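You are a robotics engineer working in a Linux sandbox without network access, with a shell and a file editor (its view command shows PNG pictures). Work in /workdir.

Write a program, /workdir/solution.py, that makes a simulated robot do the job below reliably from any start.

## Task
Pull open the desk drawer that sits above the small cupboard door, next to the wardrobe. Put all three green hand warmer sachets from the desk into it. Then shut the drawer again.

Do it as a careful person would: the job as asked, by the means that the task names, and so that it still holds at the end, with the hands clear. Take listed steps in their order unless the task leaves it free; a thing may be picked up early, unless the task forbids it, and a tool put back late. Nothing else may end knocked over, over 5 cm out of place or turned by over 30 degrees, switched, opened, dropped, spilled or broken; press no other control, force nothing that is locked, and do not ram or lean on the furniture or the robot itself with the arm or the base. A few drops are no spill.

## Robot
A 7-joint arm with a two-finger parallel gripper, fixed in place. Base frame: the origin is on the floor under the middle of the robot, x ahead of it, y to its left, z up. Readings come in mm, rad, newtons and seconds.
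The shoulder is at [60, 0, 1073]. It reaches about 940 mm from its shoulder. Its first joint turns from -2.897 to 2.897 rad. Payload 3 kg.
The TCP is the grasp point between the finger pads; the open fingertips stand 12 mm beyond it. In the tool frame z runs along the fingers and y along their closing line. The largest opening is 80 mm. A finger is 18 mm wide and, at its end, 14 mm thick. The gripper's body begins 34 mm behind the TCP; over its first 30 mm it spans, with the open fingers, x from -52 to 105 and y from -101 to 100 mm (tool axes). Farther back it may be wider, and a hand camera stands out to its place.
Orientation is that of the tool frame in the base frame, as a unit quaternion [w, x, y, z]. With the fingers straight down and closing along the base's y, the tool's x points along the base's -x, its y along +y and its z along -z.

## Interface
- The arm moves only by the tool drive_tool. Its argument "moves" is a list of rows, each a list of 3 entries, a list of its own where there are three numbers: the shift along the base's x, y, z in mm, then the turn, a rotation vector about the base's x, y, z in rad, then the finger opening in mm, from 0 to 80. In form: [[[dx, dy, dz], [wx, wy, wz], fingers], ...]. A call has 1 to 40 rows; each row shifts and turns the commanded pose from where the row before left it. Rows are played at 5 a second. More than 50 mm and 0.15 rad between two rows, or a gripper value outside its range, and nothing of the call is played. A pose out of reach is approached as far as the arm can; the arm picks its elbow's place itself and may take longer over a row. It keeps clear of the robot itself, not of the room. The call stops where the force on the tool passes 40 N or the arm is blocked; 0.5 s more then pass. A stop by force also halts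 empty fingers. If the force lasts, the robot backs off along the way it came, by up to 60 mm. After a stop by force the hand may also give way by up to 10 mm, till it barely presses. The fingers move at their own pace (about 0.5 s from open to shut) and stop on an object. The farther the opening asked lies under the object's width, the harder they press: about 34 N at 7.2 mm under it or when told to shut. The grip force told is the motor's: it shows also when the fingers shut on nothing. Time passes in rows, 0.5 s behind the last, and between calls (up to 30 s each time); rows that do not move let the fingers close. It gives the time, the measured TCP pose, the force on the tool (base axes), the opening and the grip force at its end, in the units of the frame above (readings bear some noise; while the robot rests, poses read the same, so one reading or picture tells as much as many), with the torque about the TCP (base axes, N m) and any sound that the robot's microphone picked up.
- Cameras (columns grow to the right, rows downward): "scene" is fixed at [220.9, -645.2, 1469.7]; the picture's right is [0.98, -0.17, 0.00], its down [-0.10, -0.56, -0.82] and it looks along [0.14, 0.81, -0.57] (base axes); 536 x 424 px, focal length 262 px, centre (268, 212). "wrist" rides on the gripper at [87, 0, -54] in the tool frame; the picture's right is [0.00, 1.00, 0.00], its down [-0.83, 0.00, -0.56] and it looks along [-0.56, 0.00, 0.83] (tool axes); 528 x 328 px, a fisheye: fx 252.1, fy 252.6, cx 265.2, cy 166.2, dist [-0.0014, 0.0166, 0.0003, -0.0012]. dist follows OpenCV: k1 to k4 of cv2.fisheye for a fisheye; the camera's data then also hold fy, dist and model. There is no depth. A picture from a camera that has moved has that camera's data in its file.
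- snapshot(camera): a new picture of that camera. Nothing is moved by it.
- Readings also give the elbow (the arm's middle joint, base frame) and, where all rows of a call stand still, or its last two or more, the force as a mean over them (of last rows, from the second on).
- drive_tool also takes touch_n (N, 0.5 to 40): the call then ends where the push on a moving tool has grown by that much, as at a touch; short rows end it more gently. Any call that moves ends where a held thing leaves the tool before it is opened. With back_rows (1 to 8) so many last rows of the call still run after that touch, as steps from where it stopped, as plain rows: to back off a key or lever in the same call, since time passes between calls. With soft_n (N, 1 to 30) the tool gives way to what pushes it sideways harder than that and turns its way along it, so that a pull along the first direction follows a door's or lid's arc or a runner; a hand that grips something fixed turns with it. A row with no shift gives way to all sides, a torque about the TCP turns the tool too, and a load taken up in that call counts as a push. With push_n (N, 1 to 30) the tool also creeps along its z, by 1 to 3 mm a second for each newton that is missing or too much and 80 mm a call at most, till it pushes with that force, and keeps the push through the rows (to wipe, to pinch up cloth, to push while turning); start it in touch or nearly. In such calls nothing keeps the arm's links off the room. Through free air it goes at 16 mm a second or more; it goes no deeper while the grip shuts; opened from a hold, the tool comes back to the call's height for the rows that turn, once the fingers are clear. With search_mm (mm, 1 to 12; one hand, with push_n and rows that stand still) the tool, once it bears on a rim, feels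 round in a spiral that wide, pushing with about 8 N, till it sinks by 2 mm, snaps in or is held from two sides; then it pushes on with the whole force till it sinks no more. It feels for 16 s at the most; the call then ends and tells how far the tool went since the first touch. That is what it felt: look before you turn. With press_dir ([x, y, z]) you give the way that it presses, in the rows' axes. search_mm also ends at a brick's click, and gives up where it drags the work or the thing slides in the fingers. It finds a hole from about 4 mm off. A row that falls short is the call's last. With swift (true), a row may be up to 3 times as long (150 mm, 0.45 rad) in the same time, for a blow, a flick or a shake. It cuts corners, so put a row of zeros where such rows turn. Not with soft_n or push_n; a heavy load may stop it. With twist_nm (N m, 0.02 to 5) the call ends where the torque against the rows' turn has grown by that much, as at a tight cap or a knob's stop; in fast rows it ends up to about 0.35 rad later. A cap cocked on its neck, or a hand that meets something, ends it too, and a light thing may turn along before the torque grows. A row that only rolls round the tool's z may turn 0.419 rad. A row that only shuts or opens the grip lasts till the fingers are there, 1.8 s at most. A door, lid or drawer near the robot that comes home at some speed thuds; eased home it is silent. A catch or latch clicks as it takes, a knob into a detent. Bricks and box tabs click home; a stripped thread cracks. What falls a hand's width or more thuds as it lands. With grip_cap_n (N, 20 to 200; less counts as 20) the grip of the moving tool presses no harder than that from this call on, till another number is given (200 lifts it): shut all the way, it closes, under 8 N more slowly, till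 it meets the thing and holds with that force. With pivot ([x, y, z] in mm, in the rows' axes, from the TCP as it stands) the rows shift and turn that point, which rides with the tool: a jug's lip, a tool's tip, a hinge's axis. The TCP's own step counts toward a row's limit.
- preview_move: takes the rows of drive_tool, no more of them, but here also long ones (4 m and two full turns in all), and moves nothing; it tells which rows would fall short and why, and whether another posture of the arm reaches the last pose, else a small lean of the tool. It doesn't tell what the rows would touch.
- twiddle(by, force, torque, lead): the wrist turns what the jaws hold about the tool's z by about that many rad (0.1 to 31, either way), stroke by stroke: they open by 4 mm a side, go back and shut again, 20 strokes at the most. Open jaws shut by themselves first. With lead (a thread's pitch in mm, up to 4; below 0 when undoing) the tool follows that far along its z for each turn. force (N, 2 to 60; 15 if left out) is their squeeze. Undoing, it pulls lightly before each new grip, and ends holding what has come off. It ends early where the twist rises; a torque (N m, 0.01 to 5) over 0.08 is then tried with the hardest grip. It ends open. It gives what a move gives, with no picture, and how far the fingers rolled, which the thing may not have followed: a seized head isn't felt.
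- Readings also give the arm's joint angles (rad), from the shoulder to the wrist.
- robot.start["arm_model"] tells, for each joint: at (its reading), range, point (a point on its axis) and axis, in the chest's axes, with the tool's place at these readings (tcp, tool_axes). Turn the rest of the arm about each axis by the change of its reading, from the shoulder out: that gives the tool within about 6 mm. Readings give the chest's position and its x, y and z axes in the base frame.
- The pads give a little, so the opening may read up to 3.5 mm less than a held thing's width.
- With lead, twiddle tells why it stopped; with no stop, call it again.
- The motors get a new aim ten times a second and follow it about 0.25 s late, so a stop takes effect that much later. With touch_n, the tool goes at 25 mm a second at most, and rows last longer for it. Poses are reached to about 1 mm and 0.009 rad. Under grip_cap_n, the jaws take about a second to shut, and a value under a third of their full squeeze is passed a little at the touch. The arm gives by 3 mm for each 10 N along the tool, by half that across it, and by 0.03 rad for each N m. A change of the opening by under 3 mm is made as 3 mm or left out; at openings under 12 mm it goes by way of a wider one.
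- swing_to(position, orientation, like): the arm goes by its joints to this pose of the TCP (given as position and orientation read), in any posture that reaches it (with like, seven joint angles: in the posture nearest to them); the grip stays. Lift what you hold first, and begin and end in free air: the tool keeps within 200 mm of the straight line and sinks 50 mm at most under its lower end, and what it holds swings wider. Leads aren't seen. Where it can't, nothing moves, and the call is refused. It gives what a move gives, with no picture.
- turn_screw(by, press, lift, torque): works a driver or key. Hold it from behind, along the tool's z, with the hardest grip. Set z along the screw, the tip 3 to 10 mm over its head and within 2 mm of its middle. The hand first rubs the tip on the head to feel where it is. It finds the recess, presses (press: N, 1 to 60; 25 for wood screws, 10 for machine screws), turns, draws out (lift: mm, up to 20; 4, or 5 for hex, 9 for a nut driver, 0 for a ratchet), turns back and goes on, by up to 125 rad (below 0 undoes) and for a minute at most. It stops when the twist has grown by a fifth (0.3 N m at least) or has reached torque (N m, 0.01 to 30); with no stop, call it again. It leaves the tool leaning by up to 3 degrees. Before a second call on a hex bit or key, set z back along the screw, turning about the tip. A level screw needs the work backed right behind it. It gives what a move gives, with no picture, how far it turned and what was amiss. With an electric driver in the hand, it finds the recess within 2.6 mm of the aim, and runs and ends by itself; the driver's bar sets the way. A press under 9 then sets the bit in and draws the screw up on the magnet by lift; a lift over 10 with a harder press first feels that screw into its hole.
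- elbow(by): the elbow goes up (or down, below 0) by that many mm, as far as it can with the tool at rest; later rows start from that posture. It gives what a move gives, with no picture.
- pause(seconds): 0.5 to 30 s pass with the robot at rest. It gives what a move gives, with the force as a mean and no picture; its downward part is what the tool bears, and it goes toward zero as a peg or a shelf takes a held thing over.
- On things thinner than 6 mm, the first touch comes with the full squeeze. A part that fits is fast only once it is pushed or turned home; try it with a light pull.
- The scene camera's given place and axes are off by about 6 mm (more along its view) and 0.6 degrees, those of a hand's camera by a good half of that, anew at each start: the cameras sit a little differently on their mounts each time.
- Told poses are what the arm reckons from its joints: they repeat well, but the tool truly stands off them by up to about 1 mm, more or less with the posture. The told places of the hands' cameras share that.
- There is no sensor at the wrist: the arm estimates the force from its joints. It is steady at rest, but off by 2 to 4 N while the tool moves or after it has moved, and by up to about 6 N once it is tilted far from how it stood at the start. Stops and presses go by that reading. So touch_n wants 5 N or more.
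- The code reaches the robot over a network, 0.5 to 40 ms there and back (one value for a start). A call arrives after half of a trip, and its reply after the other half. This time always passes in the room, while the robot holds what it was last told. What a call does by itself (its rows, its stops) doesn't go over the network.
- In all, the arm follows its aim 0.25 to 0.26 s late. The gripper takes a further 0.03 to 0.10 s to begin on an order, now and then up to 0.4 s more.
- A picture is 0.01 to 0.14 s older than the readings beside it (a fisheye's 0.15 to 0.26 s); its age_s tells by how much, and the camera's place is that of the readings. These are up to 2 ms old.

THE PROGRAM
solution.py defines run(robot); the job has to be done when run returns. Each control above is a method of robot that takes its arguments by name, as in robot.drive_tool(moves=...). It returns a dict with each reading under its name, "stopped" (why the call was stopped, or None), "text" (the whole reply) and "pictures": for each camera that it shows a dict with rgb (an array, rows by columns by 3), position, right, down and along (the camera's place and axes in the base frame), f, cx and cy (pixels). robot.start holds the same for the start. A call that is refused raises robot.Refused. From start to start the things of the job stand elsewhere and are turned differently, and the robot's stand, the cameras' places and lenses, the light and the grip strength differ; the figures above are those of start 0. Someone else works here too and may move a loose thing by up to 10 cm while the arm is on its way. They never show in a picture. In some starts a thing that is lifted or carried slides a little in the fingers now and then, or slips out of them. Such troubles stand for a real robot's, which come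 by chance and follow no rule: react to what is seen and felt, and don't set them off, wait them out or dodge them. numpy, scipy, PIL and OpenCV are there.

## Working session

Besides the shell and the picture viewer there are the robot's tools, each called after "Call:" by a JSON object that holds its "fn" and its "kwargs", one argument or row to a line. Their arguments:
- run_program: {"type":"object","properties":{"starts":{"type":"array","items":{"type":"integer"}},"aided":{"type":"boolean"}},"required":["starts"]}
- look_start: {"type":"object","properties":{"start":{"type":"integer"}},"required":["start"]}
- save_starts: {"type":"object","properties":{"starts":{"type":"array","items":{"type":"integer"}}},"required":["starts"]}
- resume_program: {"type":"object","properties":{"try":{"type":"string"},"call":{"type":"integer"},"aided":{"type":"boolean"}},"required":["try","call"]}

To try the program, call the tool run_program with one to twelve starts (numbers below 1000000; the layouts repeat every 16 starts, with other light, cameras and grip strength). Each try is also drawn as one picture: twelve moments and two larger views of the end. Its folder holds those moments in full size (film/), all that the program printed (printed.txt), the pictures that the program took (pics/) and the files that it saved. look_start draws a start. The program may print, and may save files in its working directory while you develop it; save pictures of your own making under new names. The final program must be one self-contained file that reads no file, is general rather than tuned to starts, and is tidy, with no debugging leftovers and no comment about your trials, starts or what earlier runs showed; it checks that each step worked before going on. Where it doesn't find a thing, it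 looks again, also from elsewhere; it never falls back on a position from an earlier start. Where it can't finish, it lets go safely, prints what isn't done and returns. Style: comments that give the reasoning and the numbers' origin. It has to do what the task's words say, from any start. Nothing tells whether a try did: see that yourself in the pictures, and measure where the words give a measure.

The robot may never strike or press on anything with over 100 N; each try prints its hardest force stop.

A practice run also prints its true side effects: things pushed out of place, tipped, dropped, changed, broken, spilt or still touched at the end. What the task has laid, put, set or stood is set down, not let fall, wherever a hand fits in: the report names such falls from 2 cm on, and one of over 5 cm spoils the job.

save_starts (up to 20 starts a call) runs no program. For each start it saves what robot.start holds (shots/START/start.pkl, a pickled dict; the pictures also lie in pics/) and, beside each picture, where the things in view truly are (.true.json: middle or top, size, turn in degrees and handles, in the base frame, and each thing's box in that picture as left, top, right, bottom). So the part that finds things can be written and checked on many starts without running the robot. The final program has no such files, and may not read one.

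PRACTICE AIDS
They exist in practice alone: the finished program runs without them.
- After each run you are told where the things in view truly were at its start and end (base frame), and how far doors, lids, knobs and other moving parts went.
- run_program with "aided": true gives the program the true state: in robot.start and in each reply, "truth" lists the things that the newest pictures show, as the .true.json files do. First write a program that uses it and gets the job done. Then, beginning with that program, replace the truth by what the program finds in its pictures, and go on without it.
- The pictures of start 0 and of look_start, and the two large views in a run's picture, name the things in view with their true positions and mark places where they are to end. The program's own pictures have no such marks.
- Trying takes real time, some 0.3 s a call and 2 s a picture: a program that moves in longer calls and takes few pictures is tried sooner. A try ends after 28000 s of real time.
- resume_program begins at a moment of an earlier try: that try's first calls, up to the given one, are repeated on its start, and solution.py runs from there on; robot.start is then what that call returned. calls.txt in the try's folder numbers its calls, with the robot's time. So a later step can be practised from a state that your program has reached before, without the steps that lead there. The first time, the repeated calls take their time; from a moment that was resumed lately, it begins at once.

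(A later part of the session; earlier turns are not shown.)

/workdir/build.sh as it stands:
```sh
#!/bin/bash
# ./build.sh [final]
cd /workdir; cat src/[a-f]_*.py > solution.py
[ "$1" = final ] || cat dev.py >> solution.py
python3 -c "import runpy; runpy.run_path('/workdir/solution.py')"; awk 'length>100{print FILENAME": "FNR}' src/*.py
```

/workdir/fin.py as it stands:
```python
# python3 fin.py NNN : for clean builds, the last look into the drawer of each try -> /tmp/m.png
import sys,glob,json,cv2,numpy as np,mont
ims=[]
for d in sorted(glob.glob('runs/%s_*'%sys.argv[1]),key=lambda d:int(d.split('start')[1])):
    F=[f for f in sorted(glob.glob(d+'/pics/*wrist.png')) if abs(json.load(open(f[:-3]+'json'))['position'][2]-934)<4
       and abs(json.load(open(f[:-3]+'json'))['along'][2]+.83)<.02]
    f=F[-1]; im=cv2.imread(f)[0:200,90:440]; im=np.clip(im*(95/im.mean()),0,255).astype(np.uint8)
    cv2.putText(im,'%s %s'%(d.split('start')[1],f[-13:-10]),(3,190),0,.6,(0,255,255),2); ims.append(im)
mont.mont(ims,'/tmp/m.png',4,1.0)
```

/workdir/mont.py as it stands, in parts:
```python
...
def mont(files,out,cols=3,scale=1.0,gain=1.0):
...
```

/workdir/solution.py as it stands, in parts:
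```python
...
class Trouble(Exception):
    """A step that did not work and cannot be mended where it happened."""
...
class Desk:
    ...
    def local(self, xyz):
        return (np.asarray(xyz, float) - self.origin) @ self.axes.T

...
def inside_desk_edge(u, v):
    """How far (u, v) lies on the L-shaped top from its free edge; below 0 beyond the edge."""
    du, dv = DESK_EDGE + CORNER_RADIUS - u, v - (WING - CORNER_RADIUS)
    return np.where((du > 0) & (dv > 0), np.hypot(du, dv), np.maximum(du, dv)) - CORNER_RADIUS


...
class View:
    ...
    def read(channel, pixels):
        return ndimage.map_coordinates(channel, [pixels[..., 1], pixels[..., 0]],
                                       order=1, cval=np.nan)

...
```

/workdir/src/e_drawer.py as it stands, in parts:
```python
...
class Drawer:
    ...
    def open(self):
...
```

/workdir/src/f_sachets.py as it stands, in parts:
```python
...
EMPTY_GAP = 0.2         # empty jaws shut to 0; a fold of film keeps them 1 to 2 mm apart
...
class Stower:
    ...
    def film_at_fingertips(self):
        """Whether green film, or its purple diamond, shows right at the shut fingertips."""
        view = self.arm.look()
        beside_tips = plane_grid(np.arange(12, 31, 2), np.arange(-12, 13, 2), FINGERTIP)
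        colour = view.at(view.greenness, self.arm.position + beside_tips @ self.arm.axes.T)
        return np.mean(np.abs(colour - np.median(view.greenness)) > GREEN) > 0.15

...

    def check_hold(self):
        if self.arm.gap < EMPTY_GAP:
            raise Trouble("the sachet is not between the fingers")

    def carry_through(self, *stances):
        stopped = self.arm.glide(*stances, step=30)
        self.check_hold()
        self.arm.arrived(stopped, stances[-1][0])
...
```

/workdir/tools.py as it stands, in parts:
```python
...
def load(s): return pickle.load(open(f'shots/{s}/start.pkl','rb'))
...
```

View /tmp/m.png

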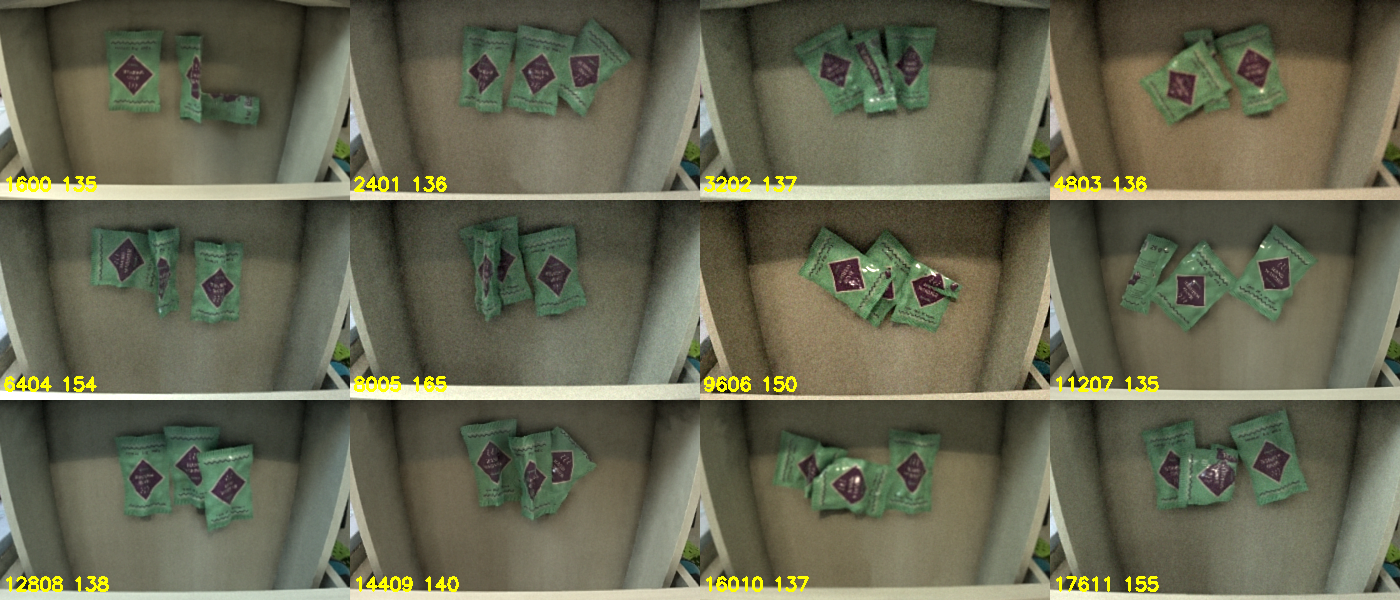

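```bash
cd /workdir && ls runs/017_start11207/pics/*wrist.png | xargs -n1 basename | tr '\n' ' '; echo; sed -n 44,72p runs/017_start11207/calls.txt | tr '\n' '|'; echo; sed -n 72,104p runs/017_start8005/calls.txt | tr '\n' '|'; echo; python3 - <<'E'
import glob,json,cv2,numpy as np,mont
ims=[]
for s,rng in (('8005',(74,112)),('11207',(40,76))):
    F=[f for f in sorted(glob.glob(f'runs/017_start{s}/pics/*wrist.png')) if rng[0]<=int(f[-13:-10])<=rng[1]][:8]
    for f in F:
        im=cv2.imread(f); im=np.clip(im*(95/im.mean()),0,255).astype(np.uint8)
        cv2.putText(im,'%s %s z%.0f'%(s,f[-13:-10],json.load(open(f[:-3]+'json'))['position'][2]),(3,20),0,.7,(0,255,255),2); ims.append(im)
    while len(ims)%4: ims.append(np.zeros_like(im))
mont.mont(ims,'/tmp/m.png',4,.62)
E
```

```text
000_wrist.png 003_wrist.png 008_wrist.png 015_wrist.png 029_wrist.png 038_wrist.png 042_wrist.png 045_wrist.png 054_wrist.png 058_wrist.png 067_wrist.png 073_wrist.png 077_wrist.png 080_wrist.png 089_wrist.png 098_wrist.png 103_wrist.png 107_wrist.png 111_wrist.png 114_wrist.png 122_wrist.png 131_wrist.png 135_wrist.png 140_wrist.png 143_wrist.png 146_wrist.png 150_wrist.png 158_wrist.png 169_wrist.png 
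44 63.5 s pause|45 63.5 s snapshot|46 68.5 s drive_tool|47 69.5 s pause|48 69.6 s snapshot|49 78.1 s drive_tool|50 80.5 s drive_tool|51 82.0 s drive_tool|52 85.3 s drive_tool|53 86.5 s drive_tool|54 87.5 s pause|55 87.5 s snapshot|56 89.5 s drive_tool|57 90.9 s swing_to|58 91.8 s drive_tool|59 92.9 s pause|60 92.9 s snapshot|61 100.8 s drive_tool|62 101.9 s pause|63 101.9 s snapshot|64 103.6 s drive_tool|65 104.7 s pause|66 104.7 s snapshot|67 106.9 s drive_tool|68 108.1 s drive_tool|69 112.1 s drive_tool|70 113.2 s drive_tool|71 115.6 s drive_tool|72 116.6 s pause|
72 102.2 s drive_tool|73 103.3 s drive_tool|74 111.0 s drive_tool|75 112.7 s drive_tool|76 114.6 s drive_tool|77 115.6 s pause|78 115.7 s snapshot|79 118.4 s drive_tool|80 119.5 s drive_tool|81 120.5 s pause|82 120.5 s snapshot|83 122.4 s drive_tool|84 123.4 s drive_tool|85 124.4 s pause|86 124.4 s snapshot|87 127.8 s drive_tool|88 128.8 s pause|89 128.8 s snapshot|90 130.5 s drive_tool|91 131.5 s pause|92 131.5 s snapshot|93 133.8 s drive_tool|94 134.9 s drive_tool|95 139.2 s drive_tool|96 140.3 s drive_tool|97 141.8 s drive_tool|98 142.9 s pause|99 142.9 s snapshot|100 147.8 s drive_tool|101 148.9 s drive_tool|102 156.6 s drive_tool|103 158.2 s drive_tool|104 160.1 s drive_tool|
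```

View /tmp/m.png

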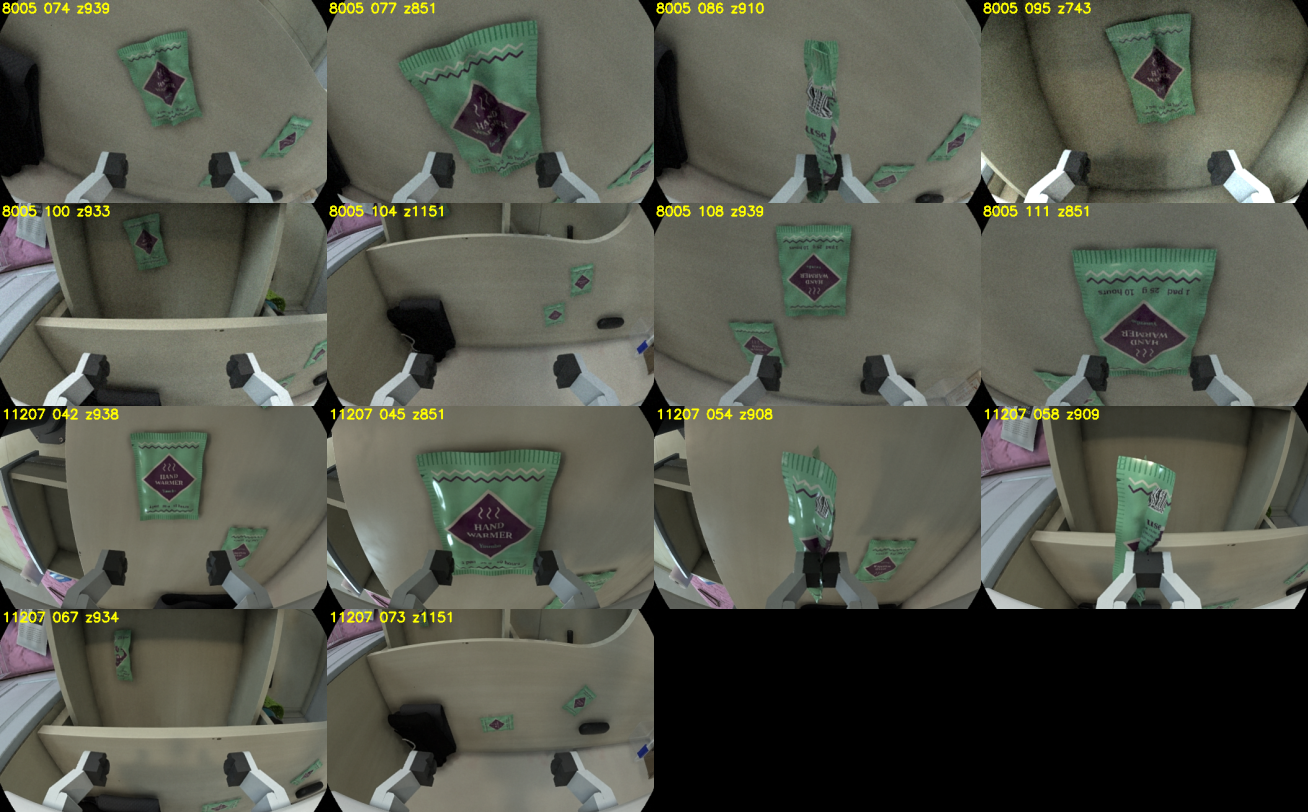

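```bash
cd /workdir && cat > ev.py <<'E'
# python3 ev.py NNN start... : for clean builds, hover/close pictures of picks that were given up
import sys,glob,json,cv2,numpy as np,mont
ims=[]
for s in sys.argv[2:]:
    F=sorted(glob.glob(f'runs/{sys.argv[1]}_start{s}/pics/*wrist.png'))
    J=[json.load(open(f[:-3]+'json')) for f in F]
    Z=[j['position'][2] for j in J]
    for i in range(6,len(F)-5):
        drawer=lambda k: abs(Z[k]-934)<4 and abs(J[k]['along'][2]+.83)<.02
        if abs(Z[i-1]-Z[i]-88)<5 and drawer(i+1) and Z[i+2]>1100:
            for k in (i-2,i-1,i,i+2):
                im=cv2.imread(F[k]); im=np.clip(im*(95/im.mean()),0,255).astype(np.uint8)
                cv2.putText(im,'%s %s z%.0f'%(s,F[k][-13:-10],Z[k]),(3,20),0,.7,(0,255,255),2); ims.append(im)
mont.mont(ims,'/tmp/m.png',4,.62)
E
python3 ev.py 017 6404 9606 17611
```

```text
(no output)
```

View /tmp/m.png

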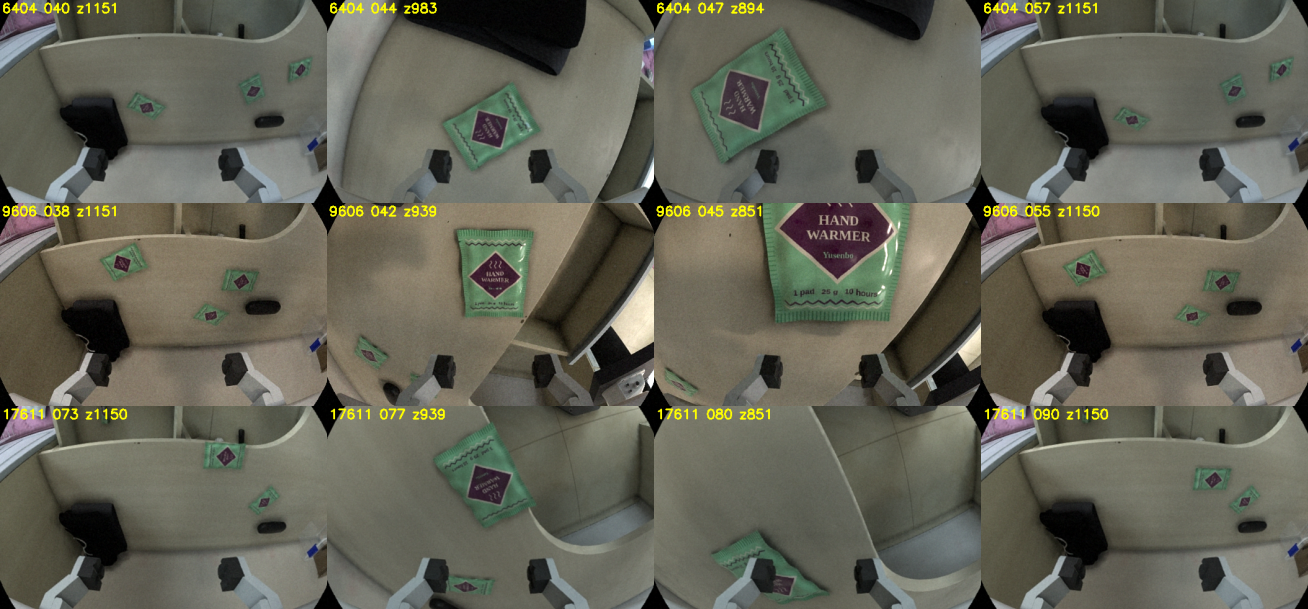

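```bash
cd /workdir && cp solution.py /tmp/solution_017.py && python3 - <<'E'
p='src/f_sachets.py'
s=open(p).read()
old='''    def check_hold(self):
        if self.arm.gap < EMPTY_GAP:
            raise Trouble("the sachet is not between the fingers")
'''
new='''    def check_hold(self):
        """Jaws that read empty may still have the film's edge: enough only over the drawer."""
        if self.arm.gap < EMPTY_GAP:
            u, v, _ = self.desk.local(self.arm.position)
            if inside_desk_edge(u, v) > 0 or not self.film_at_fingertips():
                raise Trouble("the fingers have lost their hold on the sachet")
'''
assert old in s
s=s.replace(old,new)
open(p,'w').write(s)
E
./build.sh final; diff /tmp/solution_017.py solution.py
```

```text
922a923
>         """Jaws that read empty may still have the film's edge: enough only over the drawer."""
924c925,927
<             raise Trouble("the sachet is not between the fingers")
---
>             u, v, _ = self.desk.local(self.arm.position)
>             if inside_desk_edge(u, v) > 0 or not self.film_at_fingertips():
>                 raise Trouble("the fingers have lost their hold on the sachet")
```

Call:
{"fn": "run_program", "kwargs": {
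  "starts": [32012,48013,64014,80015]
}}

```text
start 32012: the program ran to its end; ended at 233 s after 147 calls; force stops 0; side effects: none; picture: runs/018_start32012/film.png
truly, at the start (base frame, mm): desk drawer middle [803.0, -302.0, 622.0], slid to 0.0 (shut 0.0, open 360.0); hand warmer sachet middle [667.0, -96.0, 763.0], turned 151.0 degrees; hand warmer sachet middle [736.0, 93.0, 763.0], turned 35.0 degrees; hand warmer sachet middle [837.0, -174.0, 763.0], turned -45.0 degrees
truly, at the end (base frame, mm): desk drawer middle [803.0, -302.0, 622.0], slid to -0.0 (shut 0.0, open 360.0)
truly, parts that move: desk drawer slides from 0 (shut) to 360 (open) mm: 0 at the start, 0 to 257.1 on the way, -0 at the end; desk cupboard door turns from 0 (shut) to 88 (open) degrees: 0 at the start, 0 to 0 on the way, 0 at the end

start 48013: the program ran to its end; ended at 233 s after 149 calls; force stops 0; side effects: none; picture: runs/018_start48013/film.png
truly, at the start (base frame, mm): desk drawer middle [604.0, 249.0, 622.0], slid to 0.0 (shut 0.0, open 360.0); hand warmer sachet middle [425.0, 332.0, 763.0], turned 147.0 degrees; hand warmer sachet middle [264.0, 587.0, 763.0], turned 32.0 degrees; hand warmer sachet middle [558.0, 608.0, 763.0], turned -170.0 degrees; glasses case middle [354.0, 678.0, 780.0], turned -45.0 degrees
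truly, at the end (base frame, mm): desk drawer middle [604.0, 249.0, 622.0], slid to -0.0 (shut 0.0, open 360.0)
truly, parts that move: desk drawer slides from 0 (shut) to 360 (open) mm: 0 at the start, 0 to 225.5 on the way, -0 at the end; desk cupboard door turns from 0 (shut) to 88 (open) degrees: 0 at the start, 0 to 0 on the way, 0 at the end

start 64014: the program ran to its end; ended at 234 s after 147 calls; force stops 0; side effects: none; picture: runs/018_start64014/film.png
truly, at the start (base frame, mm): desk drawer middle [803.0, -302.0, 622.0], slid to 0.0 (shut 0.0, open 360.0); hand warmer sachet middle [699.0, -168.0, 763.0], turned -113.0 degrees; hand warmer sachet middle [650.0, 262.0, 763.0], turned 37.0 degrees; hand warmer sachet middle [796.0, -23.0, 763.0], turned 79.0 degrees
truly, at the end (base frame, mm): desk drawer middle [803.0, -302.0, 622.0], slid to -0.0 (shut 0.0, open 360.0)
truly, parts that move: desk drawer slides from 0 (shut) to 360 (open) mm: 0 at the start, 0 to 256.8 on the way, -0 at the end; desk cupboard door turns from 0 (shut) to 88 (open) degrees: 0 at the start, 0 to 0 on the way, 0 at the end; outer box latch turns from 0 (shut) to 100 (open) degrees: -0 at the start, -0 to -0 on the way, -0 at the end

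start 80015: the program ran to its end; ended at 236 s after 151 calls; force stops 0; side effects: none; picture: runs/018_start80015/film.png
truly, at the start (base frame, mm): desk drawer middle [603.0, -252.0, 622.0], slid to 0.0 (shut 0.0, open 360.0); hand warmer sachet middle [492.0, -157.0, 763.0], turned -43.0 degrees; hand warmer sachet middle [536.0, 144.0, 763.0], turned 16.0 degrees; hand warmer sachet middle [781.0, -139.0, 763.0], turned -1.0 degrees
truly, at the end (base frame, mm): desk drawer middle [603.0, -252.0, 622.0], slid to -0.0 (shut 0.0, open 360.0)
truly, parts that move: desk drawer slides from 0 (shut) to 360 (open) mm: 0 at the start, 0 to 236.4 on the way, -0 at the end; desk cupboard door turns from 0 (shut) to 88 (open) degrees: 0 at the start, 0 to 0 on the way, 0 at the end
```

Call:
{"fn": "run_program", "kwargs": {
  "starts": [160000,176001,192002,208003,224004,240005,256006,272007,288008,304009,320010,336011]
}}

```text
start 160000: the program ran to its end; ended at 252 s after 150 calls; force stops 0; side effects: none; picture: runs/019_start160000/film.png
truly, at the start (base frame, mm): desk drawer middle [604.0, 390.0, 622.0], slid to 0.0 (shut 0.0, open 360.0); hand warmer sachet middle [389.0, 441.0, 763.0], turned -80.0 degrees; hand warmer sachet middle [62.0, 786.0, 763.0], turned -21.0 degrees; hand warmer sachet middle [442.0, 772.0, 763.0], turned 174.0 degrees
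truly, at the end (base frame, mm): desk drawer middle [604.0, 390.0, 622.0], slid to -0.0 (shut 0.0, open 360.0)
truly, parts that move: desk drawer slides from 0 (shut) to 360 (open) mm: 0 at the start, 0 to 238.4 on the way, -0 at the end; desk cupboard door turns from 0 (shut) to 88 (open) degrees: 0 at the start, 0 to 0 on the way, 0 at the end; outer box latch turns from 0 (shut) to 100 (open) degrees: -0 at the start, -0 to -0 on the way, -0 at the end

start 176001: the program ran to its end; ended at 253 s after 160 calls; force stops 0; side effects: none; picture: runs/019_start176001/film.png
truly, at the start (base frame, mm): desk drawer middle [746.0, 390.0, 622.0], slid to 0.0 (shut 0.0, open 360.0); hand warmer sachet middle [624.0, 325.0, 763.0], turned -31.0 degrees; hand warmer sachet middle [338.0, 585.0, 763.0], turned 44.0 degrees; hand warmer sachet middle [732.0, 573.0, 763.0], turned 72.0 degrees
truly, at the end (base frame, mm): desk drawer middle [746.0, 390.0, 622.0], slid to -0.0 (shut 0.0, open 360.0)
truly, parts that move: desk drawer slides from 0 (shut) to 360 (open) mm: 0 at the start, 0 to 256.3 on the way, -0 at the end; desk cupboard door turns from 0 (shut) to 88 (open) degrees: 0 at the start, 0 to 0 on the way, 0 at the end
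Looking again: the sachet is no longer under the fingers.

start 192002: the program ran to its end; ended at 232 s after 149 calls; force stops 0; side effects: none; picture: runs/019_start192002/film.png
truly, at the start (base frame, mm): desk drawer middle [603.0, -251.0, 622.0], slid to 0.0 (shut 0.0, open 360.0); hand warmer sachet middle [457.0, -149.0, 763.0], turned -16.0 degrees; hand warmer sachet middle [568.0, 81.0, 763.0], turned 124.0 degrees; hand warmer sachet middle [738.0, -13.0, 763.0], turned 142.0 degrees
truly, at the end (base frame, mm): desk drawer middle [603.0, -251.0, 622.0], slid to -0.0 (shut 0.0, open 360.0)
truly, parts that move: desk drawer slides from 0 (shut) to 360 (open) mm: 0 at the start, 0 to 237.4 on the way, -0 at the end; desk cupboard door turns from 0 (shut) to 88 (open) degrees: 0 at the start, 0 to 0 on the way, 0 at the end

start 208003: the program ran to its end; ended at 238 s after 147 calls; force stops 0; side effects: none; picture: runs/019_start208003/film.png
truly, at the start (base frame, mm): desk drawer middle [803.0, -301.0, 622.0], slid to 0.0 (shut 0.0, open 360.0); hand warmer sachet middle [675.0, -254.0, 763.0], turned 74.0 degrees; hand warmer sachet middle [814.0, 185.0, 763.0], turned -127.0 degrees; hand warmer sachet middle [945.0, 5.0, 763.0], turned -84.0 degrees
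truly, at the end (base frame, mm): desk drawer middle [803.0, -301.0, 622.0], slid to -0.0 (shut 0.0, open 360.0)
truly, parts that move: desk drawer slides from 0 (shut) to 360 (open) mm: 0 at the start, 0 to 255.3 on the way, -0 at the end; desk cupboard door turns from 0 (shut) to 88 (open) degrees: 0 at the start, 0 to 0 on the way, 0 at the end; outer box latch turns from 0 (shut) to 100 (open) degrees: -0 at the start, -0 to -0 on the way, -0 at the end

start 224004: the program ran to its end; ended at 236 s after 147 calls; force stops 0; side effects: none; picture: runs/019_start224004/film.png
truly, at the start (base frame, mm): desk drawer middle [746.0, 390.0, 622.0], slid to 0.0 (shut 0.0, open 360.0); hand warmer sachet middle [717.0, 488.0, 763.0], turned 11.0 degrees; hand warmer sachet middle [196.0, 752.0, 763.0], turned -111.0 degrees; hand warmer sachet middle [402.0, 694.0, 763.0], turned -8.0 degrees
truly, at the end (base frame, mm): desk drawer middle [746.0, 390.0, 622.0], slid to -0.0 (shut 0.0, open 360.0)
truly, parts that move: desk drawer slides from 0 (shut) to 360 (open) mm: 0 at the start, 0 to 255.7 on the way, -0 at the end; desk cupboard door turns from 0 (shut) to 88 (open) degrees: 0 at the start, 0 to 0 on the way, 0 at the end; outer box latch turns from 0 (shut) to 100 (open) degrees: -0 at the start, -0 to -0 on the way, -0 at the end

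start 240005: the program ran to its end; ended at 228 s after 148 calls; force stops 0; side effects: none; picture: runs/019_start240005/film.png
truly, at the start (base frame, mm): desk drawer middle [603.0, -252.0, 622.0], slid to 0.0 (shut 0.0, open 360.0); hand warmer sachet middle [558.0, -100.0, 763.0], turned 144.0 degrees; hand warmer sachet middle [531.0, 187.0, 763.0], turned -72.0 degrees; hand warmer sachet middle [688.0, 132.0, 763.0], turned 109.0 degrees; glasses case middle [730.0, 435.0, 780.0], turned -90.0 degrees
truly, at the end (base frame, mm): desk drawer middle [603.0, -252.0, 622.0], slid to -0.0 (shut 0.0, open 360.0)
truly, parts that move: desk drawer slides from 0 (shut) to 360 (open) mm: 0 at the start, 0 to 235.6 on the way, -0 at the end; desk cupboard door turns from 0 (shut) to 88 (open) degrees: 0 at the start, 0 to 0 on the way, 0 at the end

start 256006: the program ran to its end; ended at 285 s after 186 calls; force stops 0; side effects: none; picture: runs/019_start256006/film.png
truly, at the start (base frame, mm): desk drawer middle [425.0, -781.0, 622.0], slid to 0.0 (shut 0.0, open 360.0); hand warmer sachet middle [362.0, -666.0, 763.0], turned 156.0 degrees; hand warmer sachet middle [655.0, -459.0, 763.0], turned -46.0 degrees; hand warmer sachet middle [715.0, -617.0, 763.0], turned 108.0 degrees
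truly, at the end (base frame, mm): desk drawer middle [425.0, -781.0, 622.0], slid to -0.0 (shut 0.0, open 360.0)
truly, parts that move: desk drawer slides from 0 (shut) to 360 (open) mm: 0 at the start, 0 to 256.4 on the way, -0 at the end; desk cupboard door turns from 0 (shut) to 88 (open) degrees: 0 at the start, 0 to 0 on the way, 0 at the end
Looking again: the sachet is no longer under the fingers.
Looking again: the fingers have lost their hold on the sachet.

start 272007: the program ran to its end; ended at 238 s after 151 calls; force stops 0; side effects: none; picture: runs/019_start272007/film.png
truly, at the start (base frame, mm): desk drawer middle [803.0, -301.0, 622.0], slid to 0.0 (shut 0.0, open 360.0); hand warmer sachet middle [747.0, -30.0, 763.0], turned 15.0 degrees; hand warmer sachet middle [800.0, 156.0, 763.0], turned -122.0 degrees; hand warmer sachet middle [907.0, -133.0, 763.0], turned -172.0 degrees
truly, at the end (base frame, mm): desk drawer middle [803.0, -301.0, 622.0], slid to -0.0 (shut 0.0, open 360.0)
truly, parts that move: desk drawer slides from 0 (shut) to 360 (open) mm: 0 at the start, 0 to 256.2 on the way, -0 at the end; desk cupboard door turns from 0 (shut) to 88 (open) degrees: 0 at the start, 0 to 0 on the way, 0 at the end

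start 288008: the program ran to its end; ended at 234 s after 146 calls; force stops 1, the hardest at 40 N; side effects: none; picture: runs/019_start288008/film.png
truly, at the start (base frame, mm): desk drawer middle [803.0, -302.0, 622.0], slid to 0.0 (shut 0.0, open 360.0); hand warmer sachet middle [684.0, -162.0, 763.0], turned 178.0 degrees; hand warmer sachet middle [811.0, 138.0, 763.0], turned 138.0 degrees; hand warmer sachet middle [879.0, -150.0, 763.0], turned -167.0 degrees
truly, at the end (base frame, mm): desk drawer middle [803.0, -302.0, 622.0], slid to -0.0 (shut 0.0, open 360.0)
truly, parts that move: desk drawer slides from 0 (shut) to 360 (open) mm: 0 at the start, 0 to 257.1 on the way, -0 at the end; desk cupboard door turns from 0 (shut) to 88 (open) degrees: 0 at the start, 0 to 0 on the way, 0 at the end

start 304009: the program ran to its end; ended at 246 s after 155 calls; force stops 0; side effects: none; picture: runs/019_start304009/film.png
truly, at the start (base frame, mm): desk drawer middle [390.0, -746.0, 622.0], slid to 0.0 (shut 0.0, open 360.0); hand warmer sachet middle [622.0, -445.0, 763.0], turned -29.0 degrees; hand warmer sachet middle [722.0, -248.0, 763.0], turned -115.0 degrees; hand warmer sachet middle [791.0, -507.0, 763.0], turned -175.0 degrees
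truly, at the end (base frame, mm): desk drawer middle [390.0, -746.0, 622.0], slid to -0.0 (shut 0.0, open 360.0)
truly, parts that move: desk drawer slides from 0 (shut) to 360 (open) mm: 0 at the start, 0 to 256.3 on the way, -0 at the end; desk cupboard door turns from 0 (shut) to 88 (open) degrees: 0 at the start, 0 to 0 on the way, 0 at the end; outer box latch turns from 0 (shut) to 100 (open) degrees: -0 at the start, -0 to -0 on the way, -0 at the end

start 320010: the program ran to its end; ended at 240 s after 149 calls; force stops 0; side effects: none; picture: runs/019_start320010/film.png
truly, at the start (base frame, mm): desk drawer middle [745.0, 390.0, 622.0], slid to 0.0 (shut 0.0, open 360.0); hand warmer sachet middle [745.0, 442.0, 763.0], turned 136.0 degrees; hand warmer sachet middle [411.0, 518.0, 763.0], turned -134.0 degrees; hand warmer sachet middle [668.0, 644.0, 763.0], turned 16.0 degrees
truly, at the end (base frame, mm): desk drawer middle [745.0, 390.0, 622.0], slid to -0.0 (shut 0.0, open 360.0)
truly, parts that move: desk drawer slides from 0 (shut) to 360 (open) mm: 0 at the start, 0 to 256.3 on the way, -0 at the end; desk cupboard door turns from 0 (shut) to 88 (open) degrees: 0 at the start, 0 to 0 on the way, 0 at the end

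start 336011: the program ran to its end; ended at 243 s after 162 calls; force stops 0; side effects: none; picture: runs/019_start336011/film.png
truly, at the start (base frame, mm): desk drawer middle [753.0, -201.0, 622.0], slid to 0.0 (shut 0.0, open 360.0); hand warmer sachet middle [632.0, -63.0, 763.0], turned -145.0 degrees; hand warmer sachet middle [591.0, 114.0, 763.0], turned 4.0 degrees; hand warmer sachet middle [747.0, 319.0, 763.0], turned -124.0 degrees
truly, at the end (base frame, mm): desk drawer middle [753.0, -201.0, 622.0], slid to -0.0 (shut 0.0, open 360.0)
truly, parts that move: desk drawer slides from 0 (shut) to 360 (open) mm: 0 at the start, 0 to 257 on the way, -0 at the end; desk cupboard door turns from 0 (shut) to 88 (open) degrees: 0 at the start, 0 to 0 on the way, 0 at the end; outer box latch turns from 0 (shut) to 100 (open) degrees: -0 at the start, -0 to -0 on the way, -0 at the end
Looking again: the sachet is no longer under the fingers.
```

```bash
cd /workdir && cmp <(cat src/[a-f]_*.py) solution.py && cmp solution.py runs/019_start336011/solution.py && echo "clean build, same as tried"; python3 fin.py '01[89]' && cp /tmp/m.png /tmp/drawers.png
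python3 ev.py 019 176001 256006 336011 && cp /tmp/m.png /tmp/moved.png
python3 - <<'E'
import glob,json,cv2,numpy as np,mont
ims=[]
F=sorted(glob.glob('runs/019_start256006/pics/*wrist.png'))
for f in F[5:-6]:
    im=cv2.imread(f); im=np.clip(im*(95/im.mean()),0,255).astype(np.uint8)
    cv2.putText(im,'%s z%.0f'%(f[-13:-10],json.load(open(f[:-3]+'json'))['position'][2]),(3,24),0,.9,(0,255,255),2); ims.append(im)
mont.mont(ims,'/tmp/slip.png',6,.45)
E
grep -v -E '^[0-9]+ [0-9.]+ s (drive_tool|pause|snapshot|swing_to)$' runs/019_start288008/calls.txt | head; sed -n 30,125p runs/019_start288008/calls.txt | sed 's/drive_tool/d/; s/snapshot/S/; s/pause/p/; s/ s / /' | tr '\n' '|'
```

```text
clean build, same as tried
30 43.7 d|31 44.8 p|32 44.8 S|33 49.2 d|34 50.2 p|35 50.2 S|36 52.0 d|37 53.1 p|38 53.1 S|39 55.4 d|40 56.5 d|41 57.6 d|42 58.9 d|43 60.8 d|44 61.8 p|45 61.9 S|46 67.2 d|47 68.3 d|48 76.0 d|49 77.6 d|50 79.5 d|51 80.5 p|52 80.5 S|53 83.3 d|54 84.5 d|55 85.5 p|56 85.5 S|57 87.5 d|58 88.4 d|59 89.4 p|60 89.4 S|61 96.0 d|62 97.0 p|63 97.0 S|64 98.6 d|65 99.6 p|66 99.6 S|67 101.9 d|68 103.1 d|69 107.1 d|70 108.2 d|71 110.3 d|72 111.3 p|73 111.4 S|74 117.7 d|75 118.8 d|76 126.5 d|77 128.1 d|78 130.0 d|79 131.0 p|80 131.0 S|81 133.8 d|82 134.9 d|83 135.9 p|84 135.9 S|85 137.9 d|86 138.8 d|87 139.8 p|88 139.8 S|89 143.2 d|90 144.2 p|91 144.3 S|92 145.9 d|93 147.0 p|94 147.0 S|95 149.3 d|96 150.4 d|97 154.4 d|98 155.6 d|99 157.1 d|100 158.1 p|101 158.1 S|102 163.0 d|103 164.1 d|104 171.5 d|105 173.0 d|106 174.9 d|107 175.9 p|108 175.9 S|109 178.7 d|110 179.9 d|111 180.9 p|112 180.9 S|113 182.9 d|114 183.8 d|115 184.8 p|116 184.8 S|117 188.0 d|118 189.0 p|119 189.1 S|120 191.4 d|121 192.5 p|122 192.5 S|123 195.1 d|124 196.1 p|125 196.1 S|
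```

View /tmp/drawers.png

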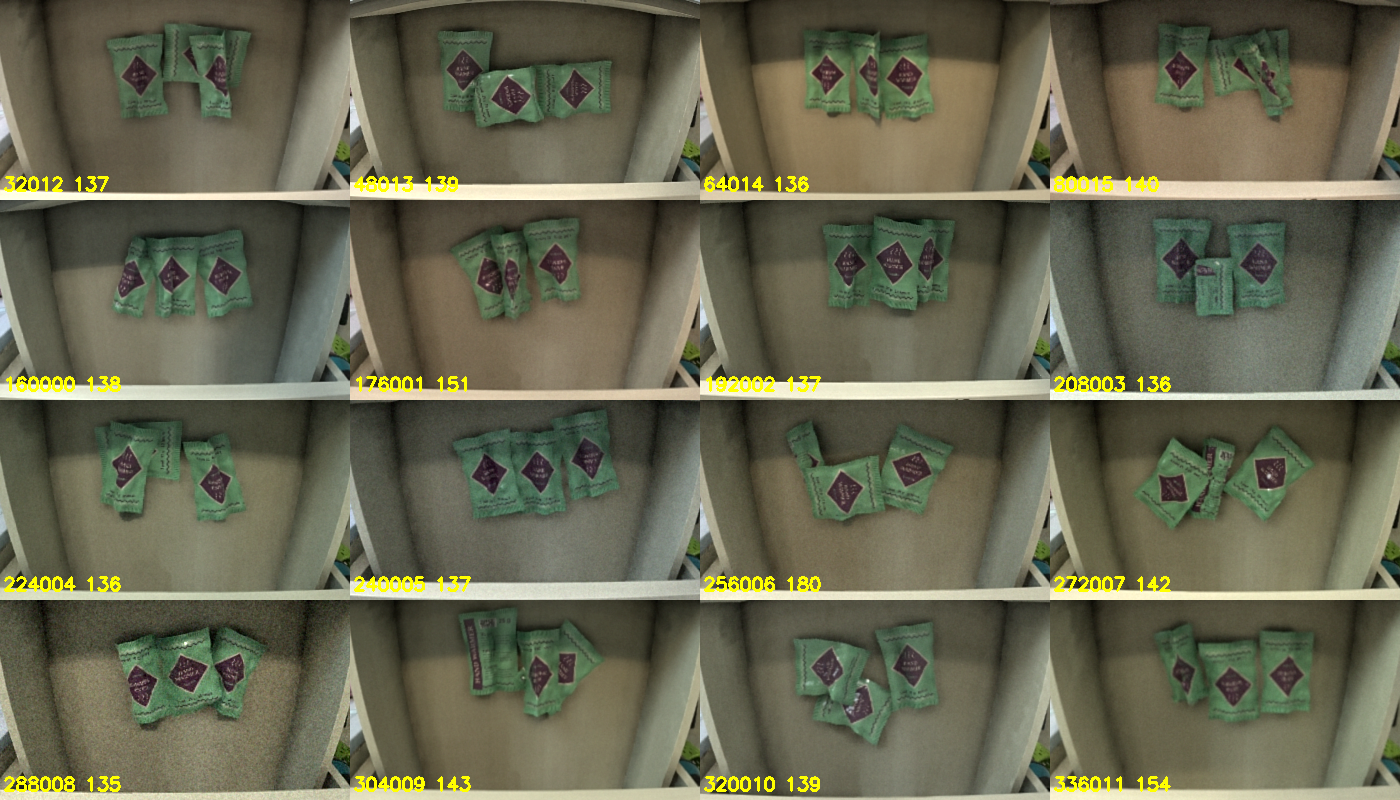

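View /tmp/slip.png

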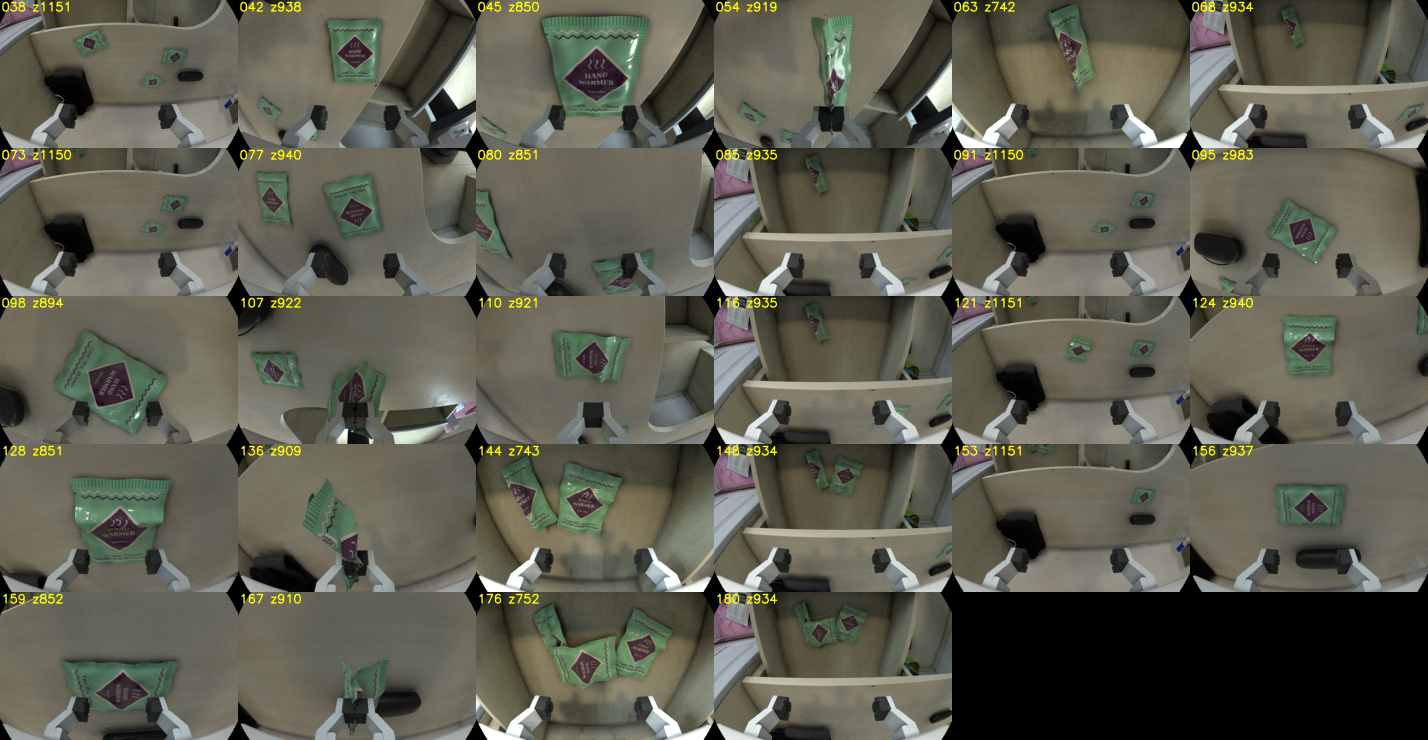

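View /tmp/moved.png

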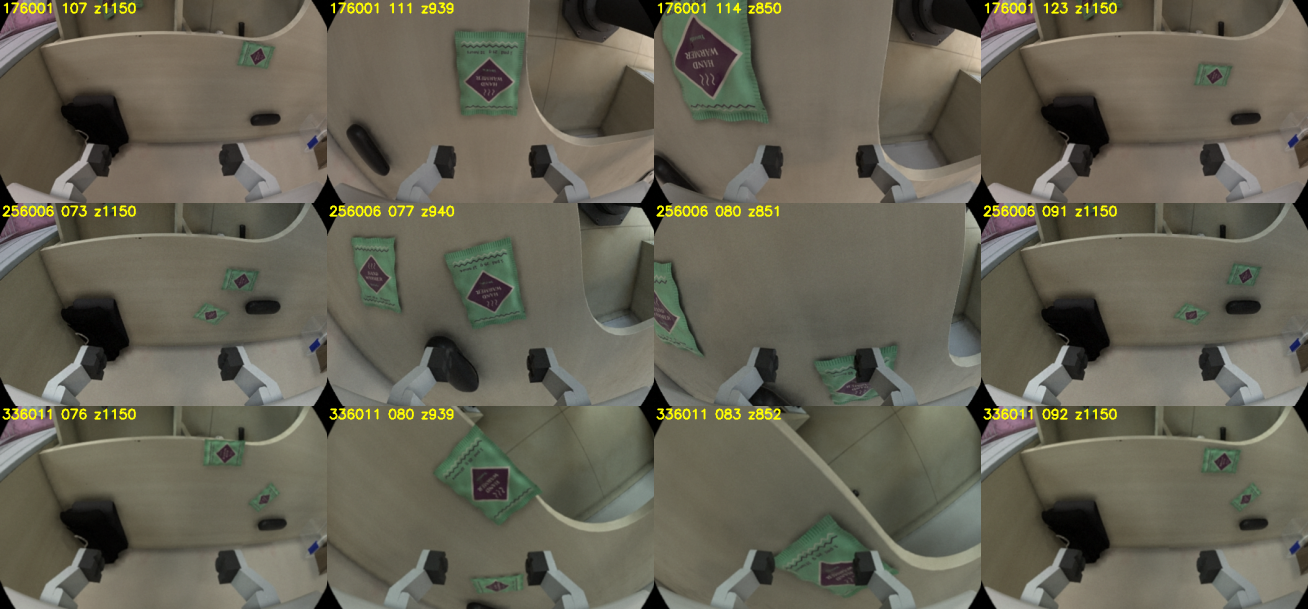

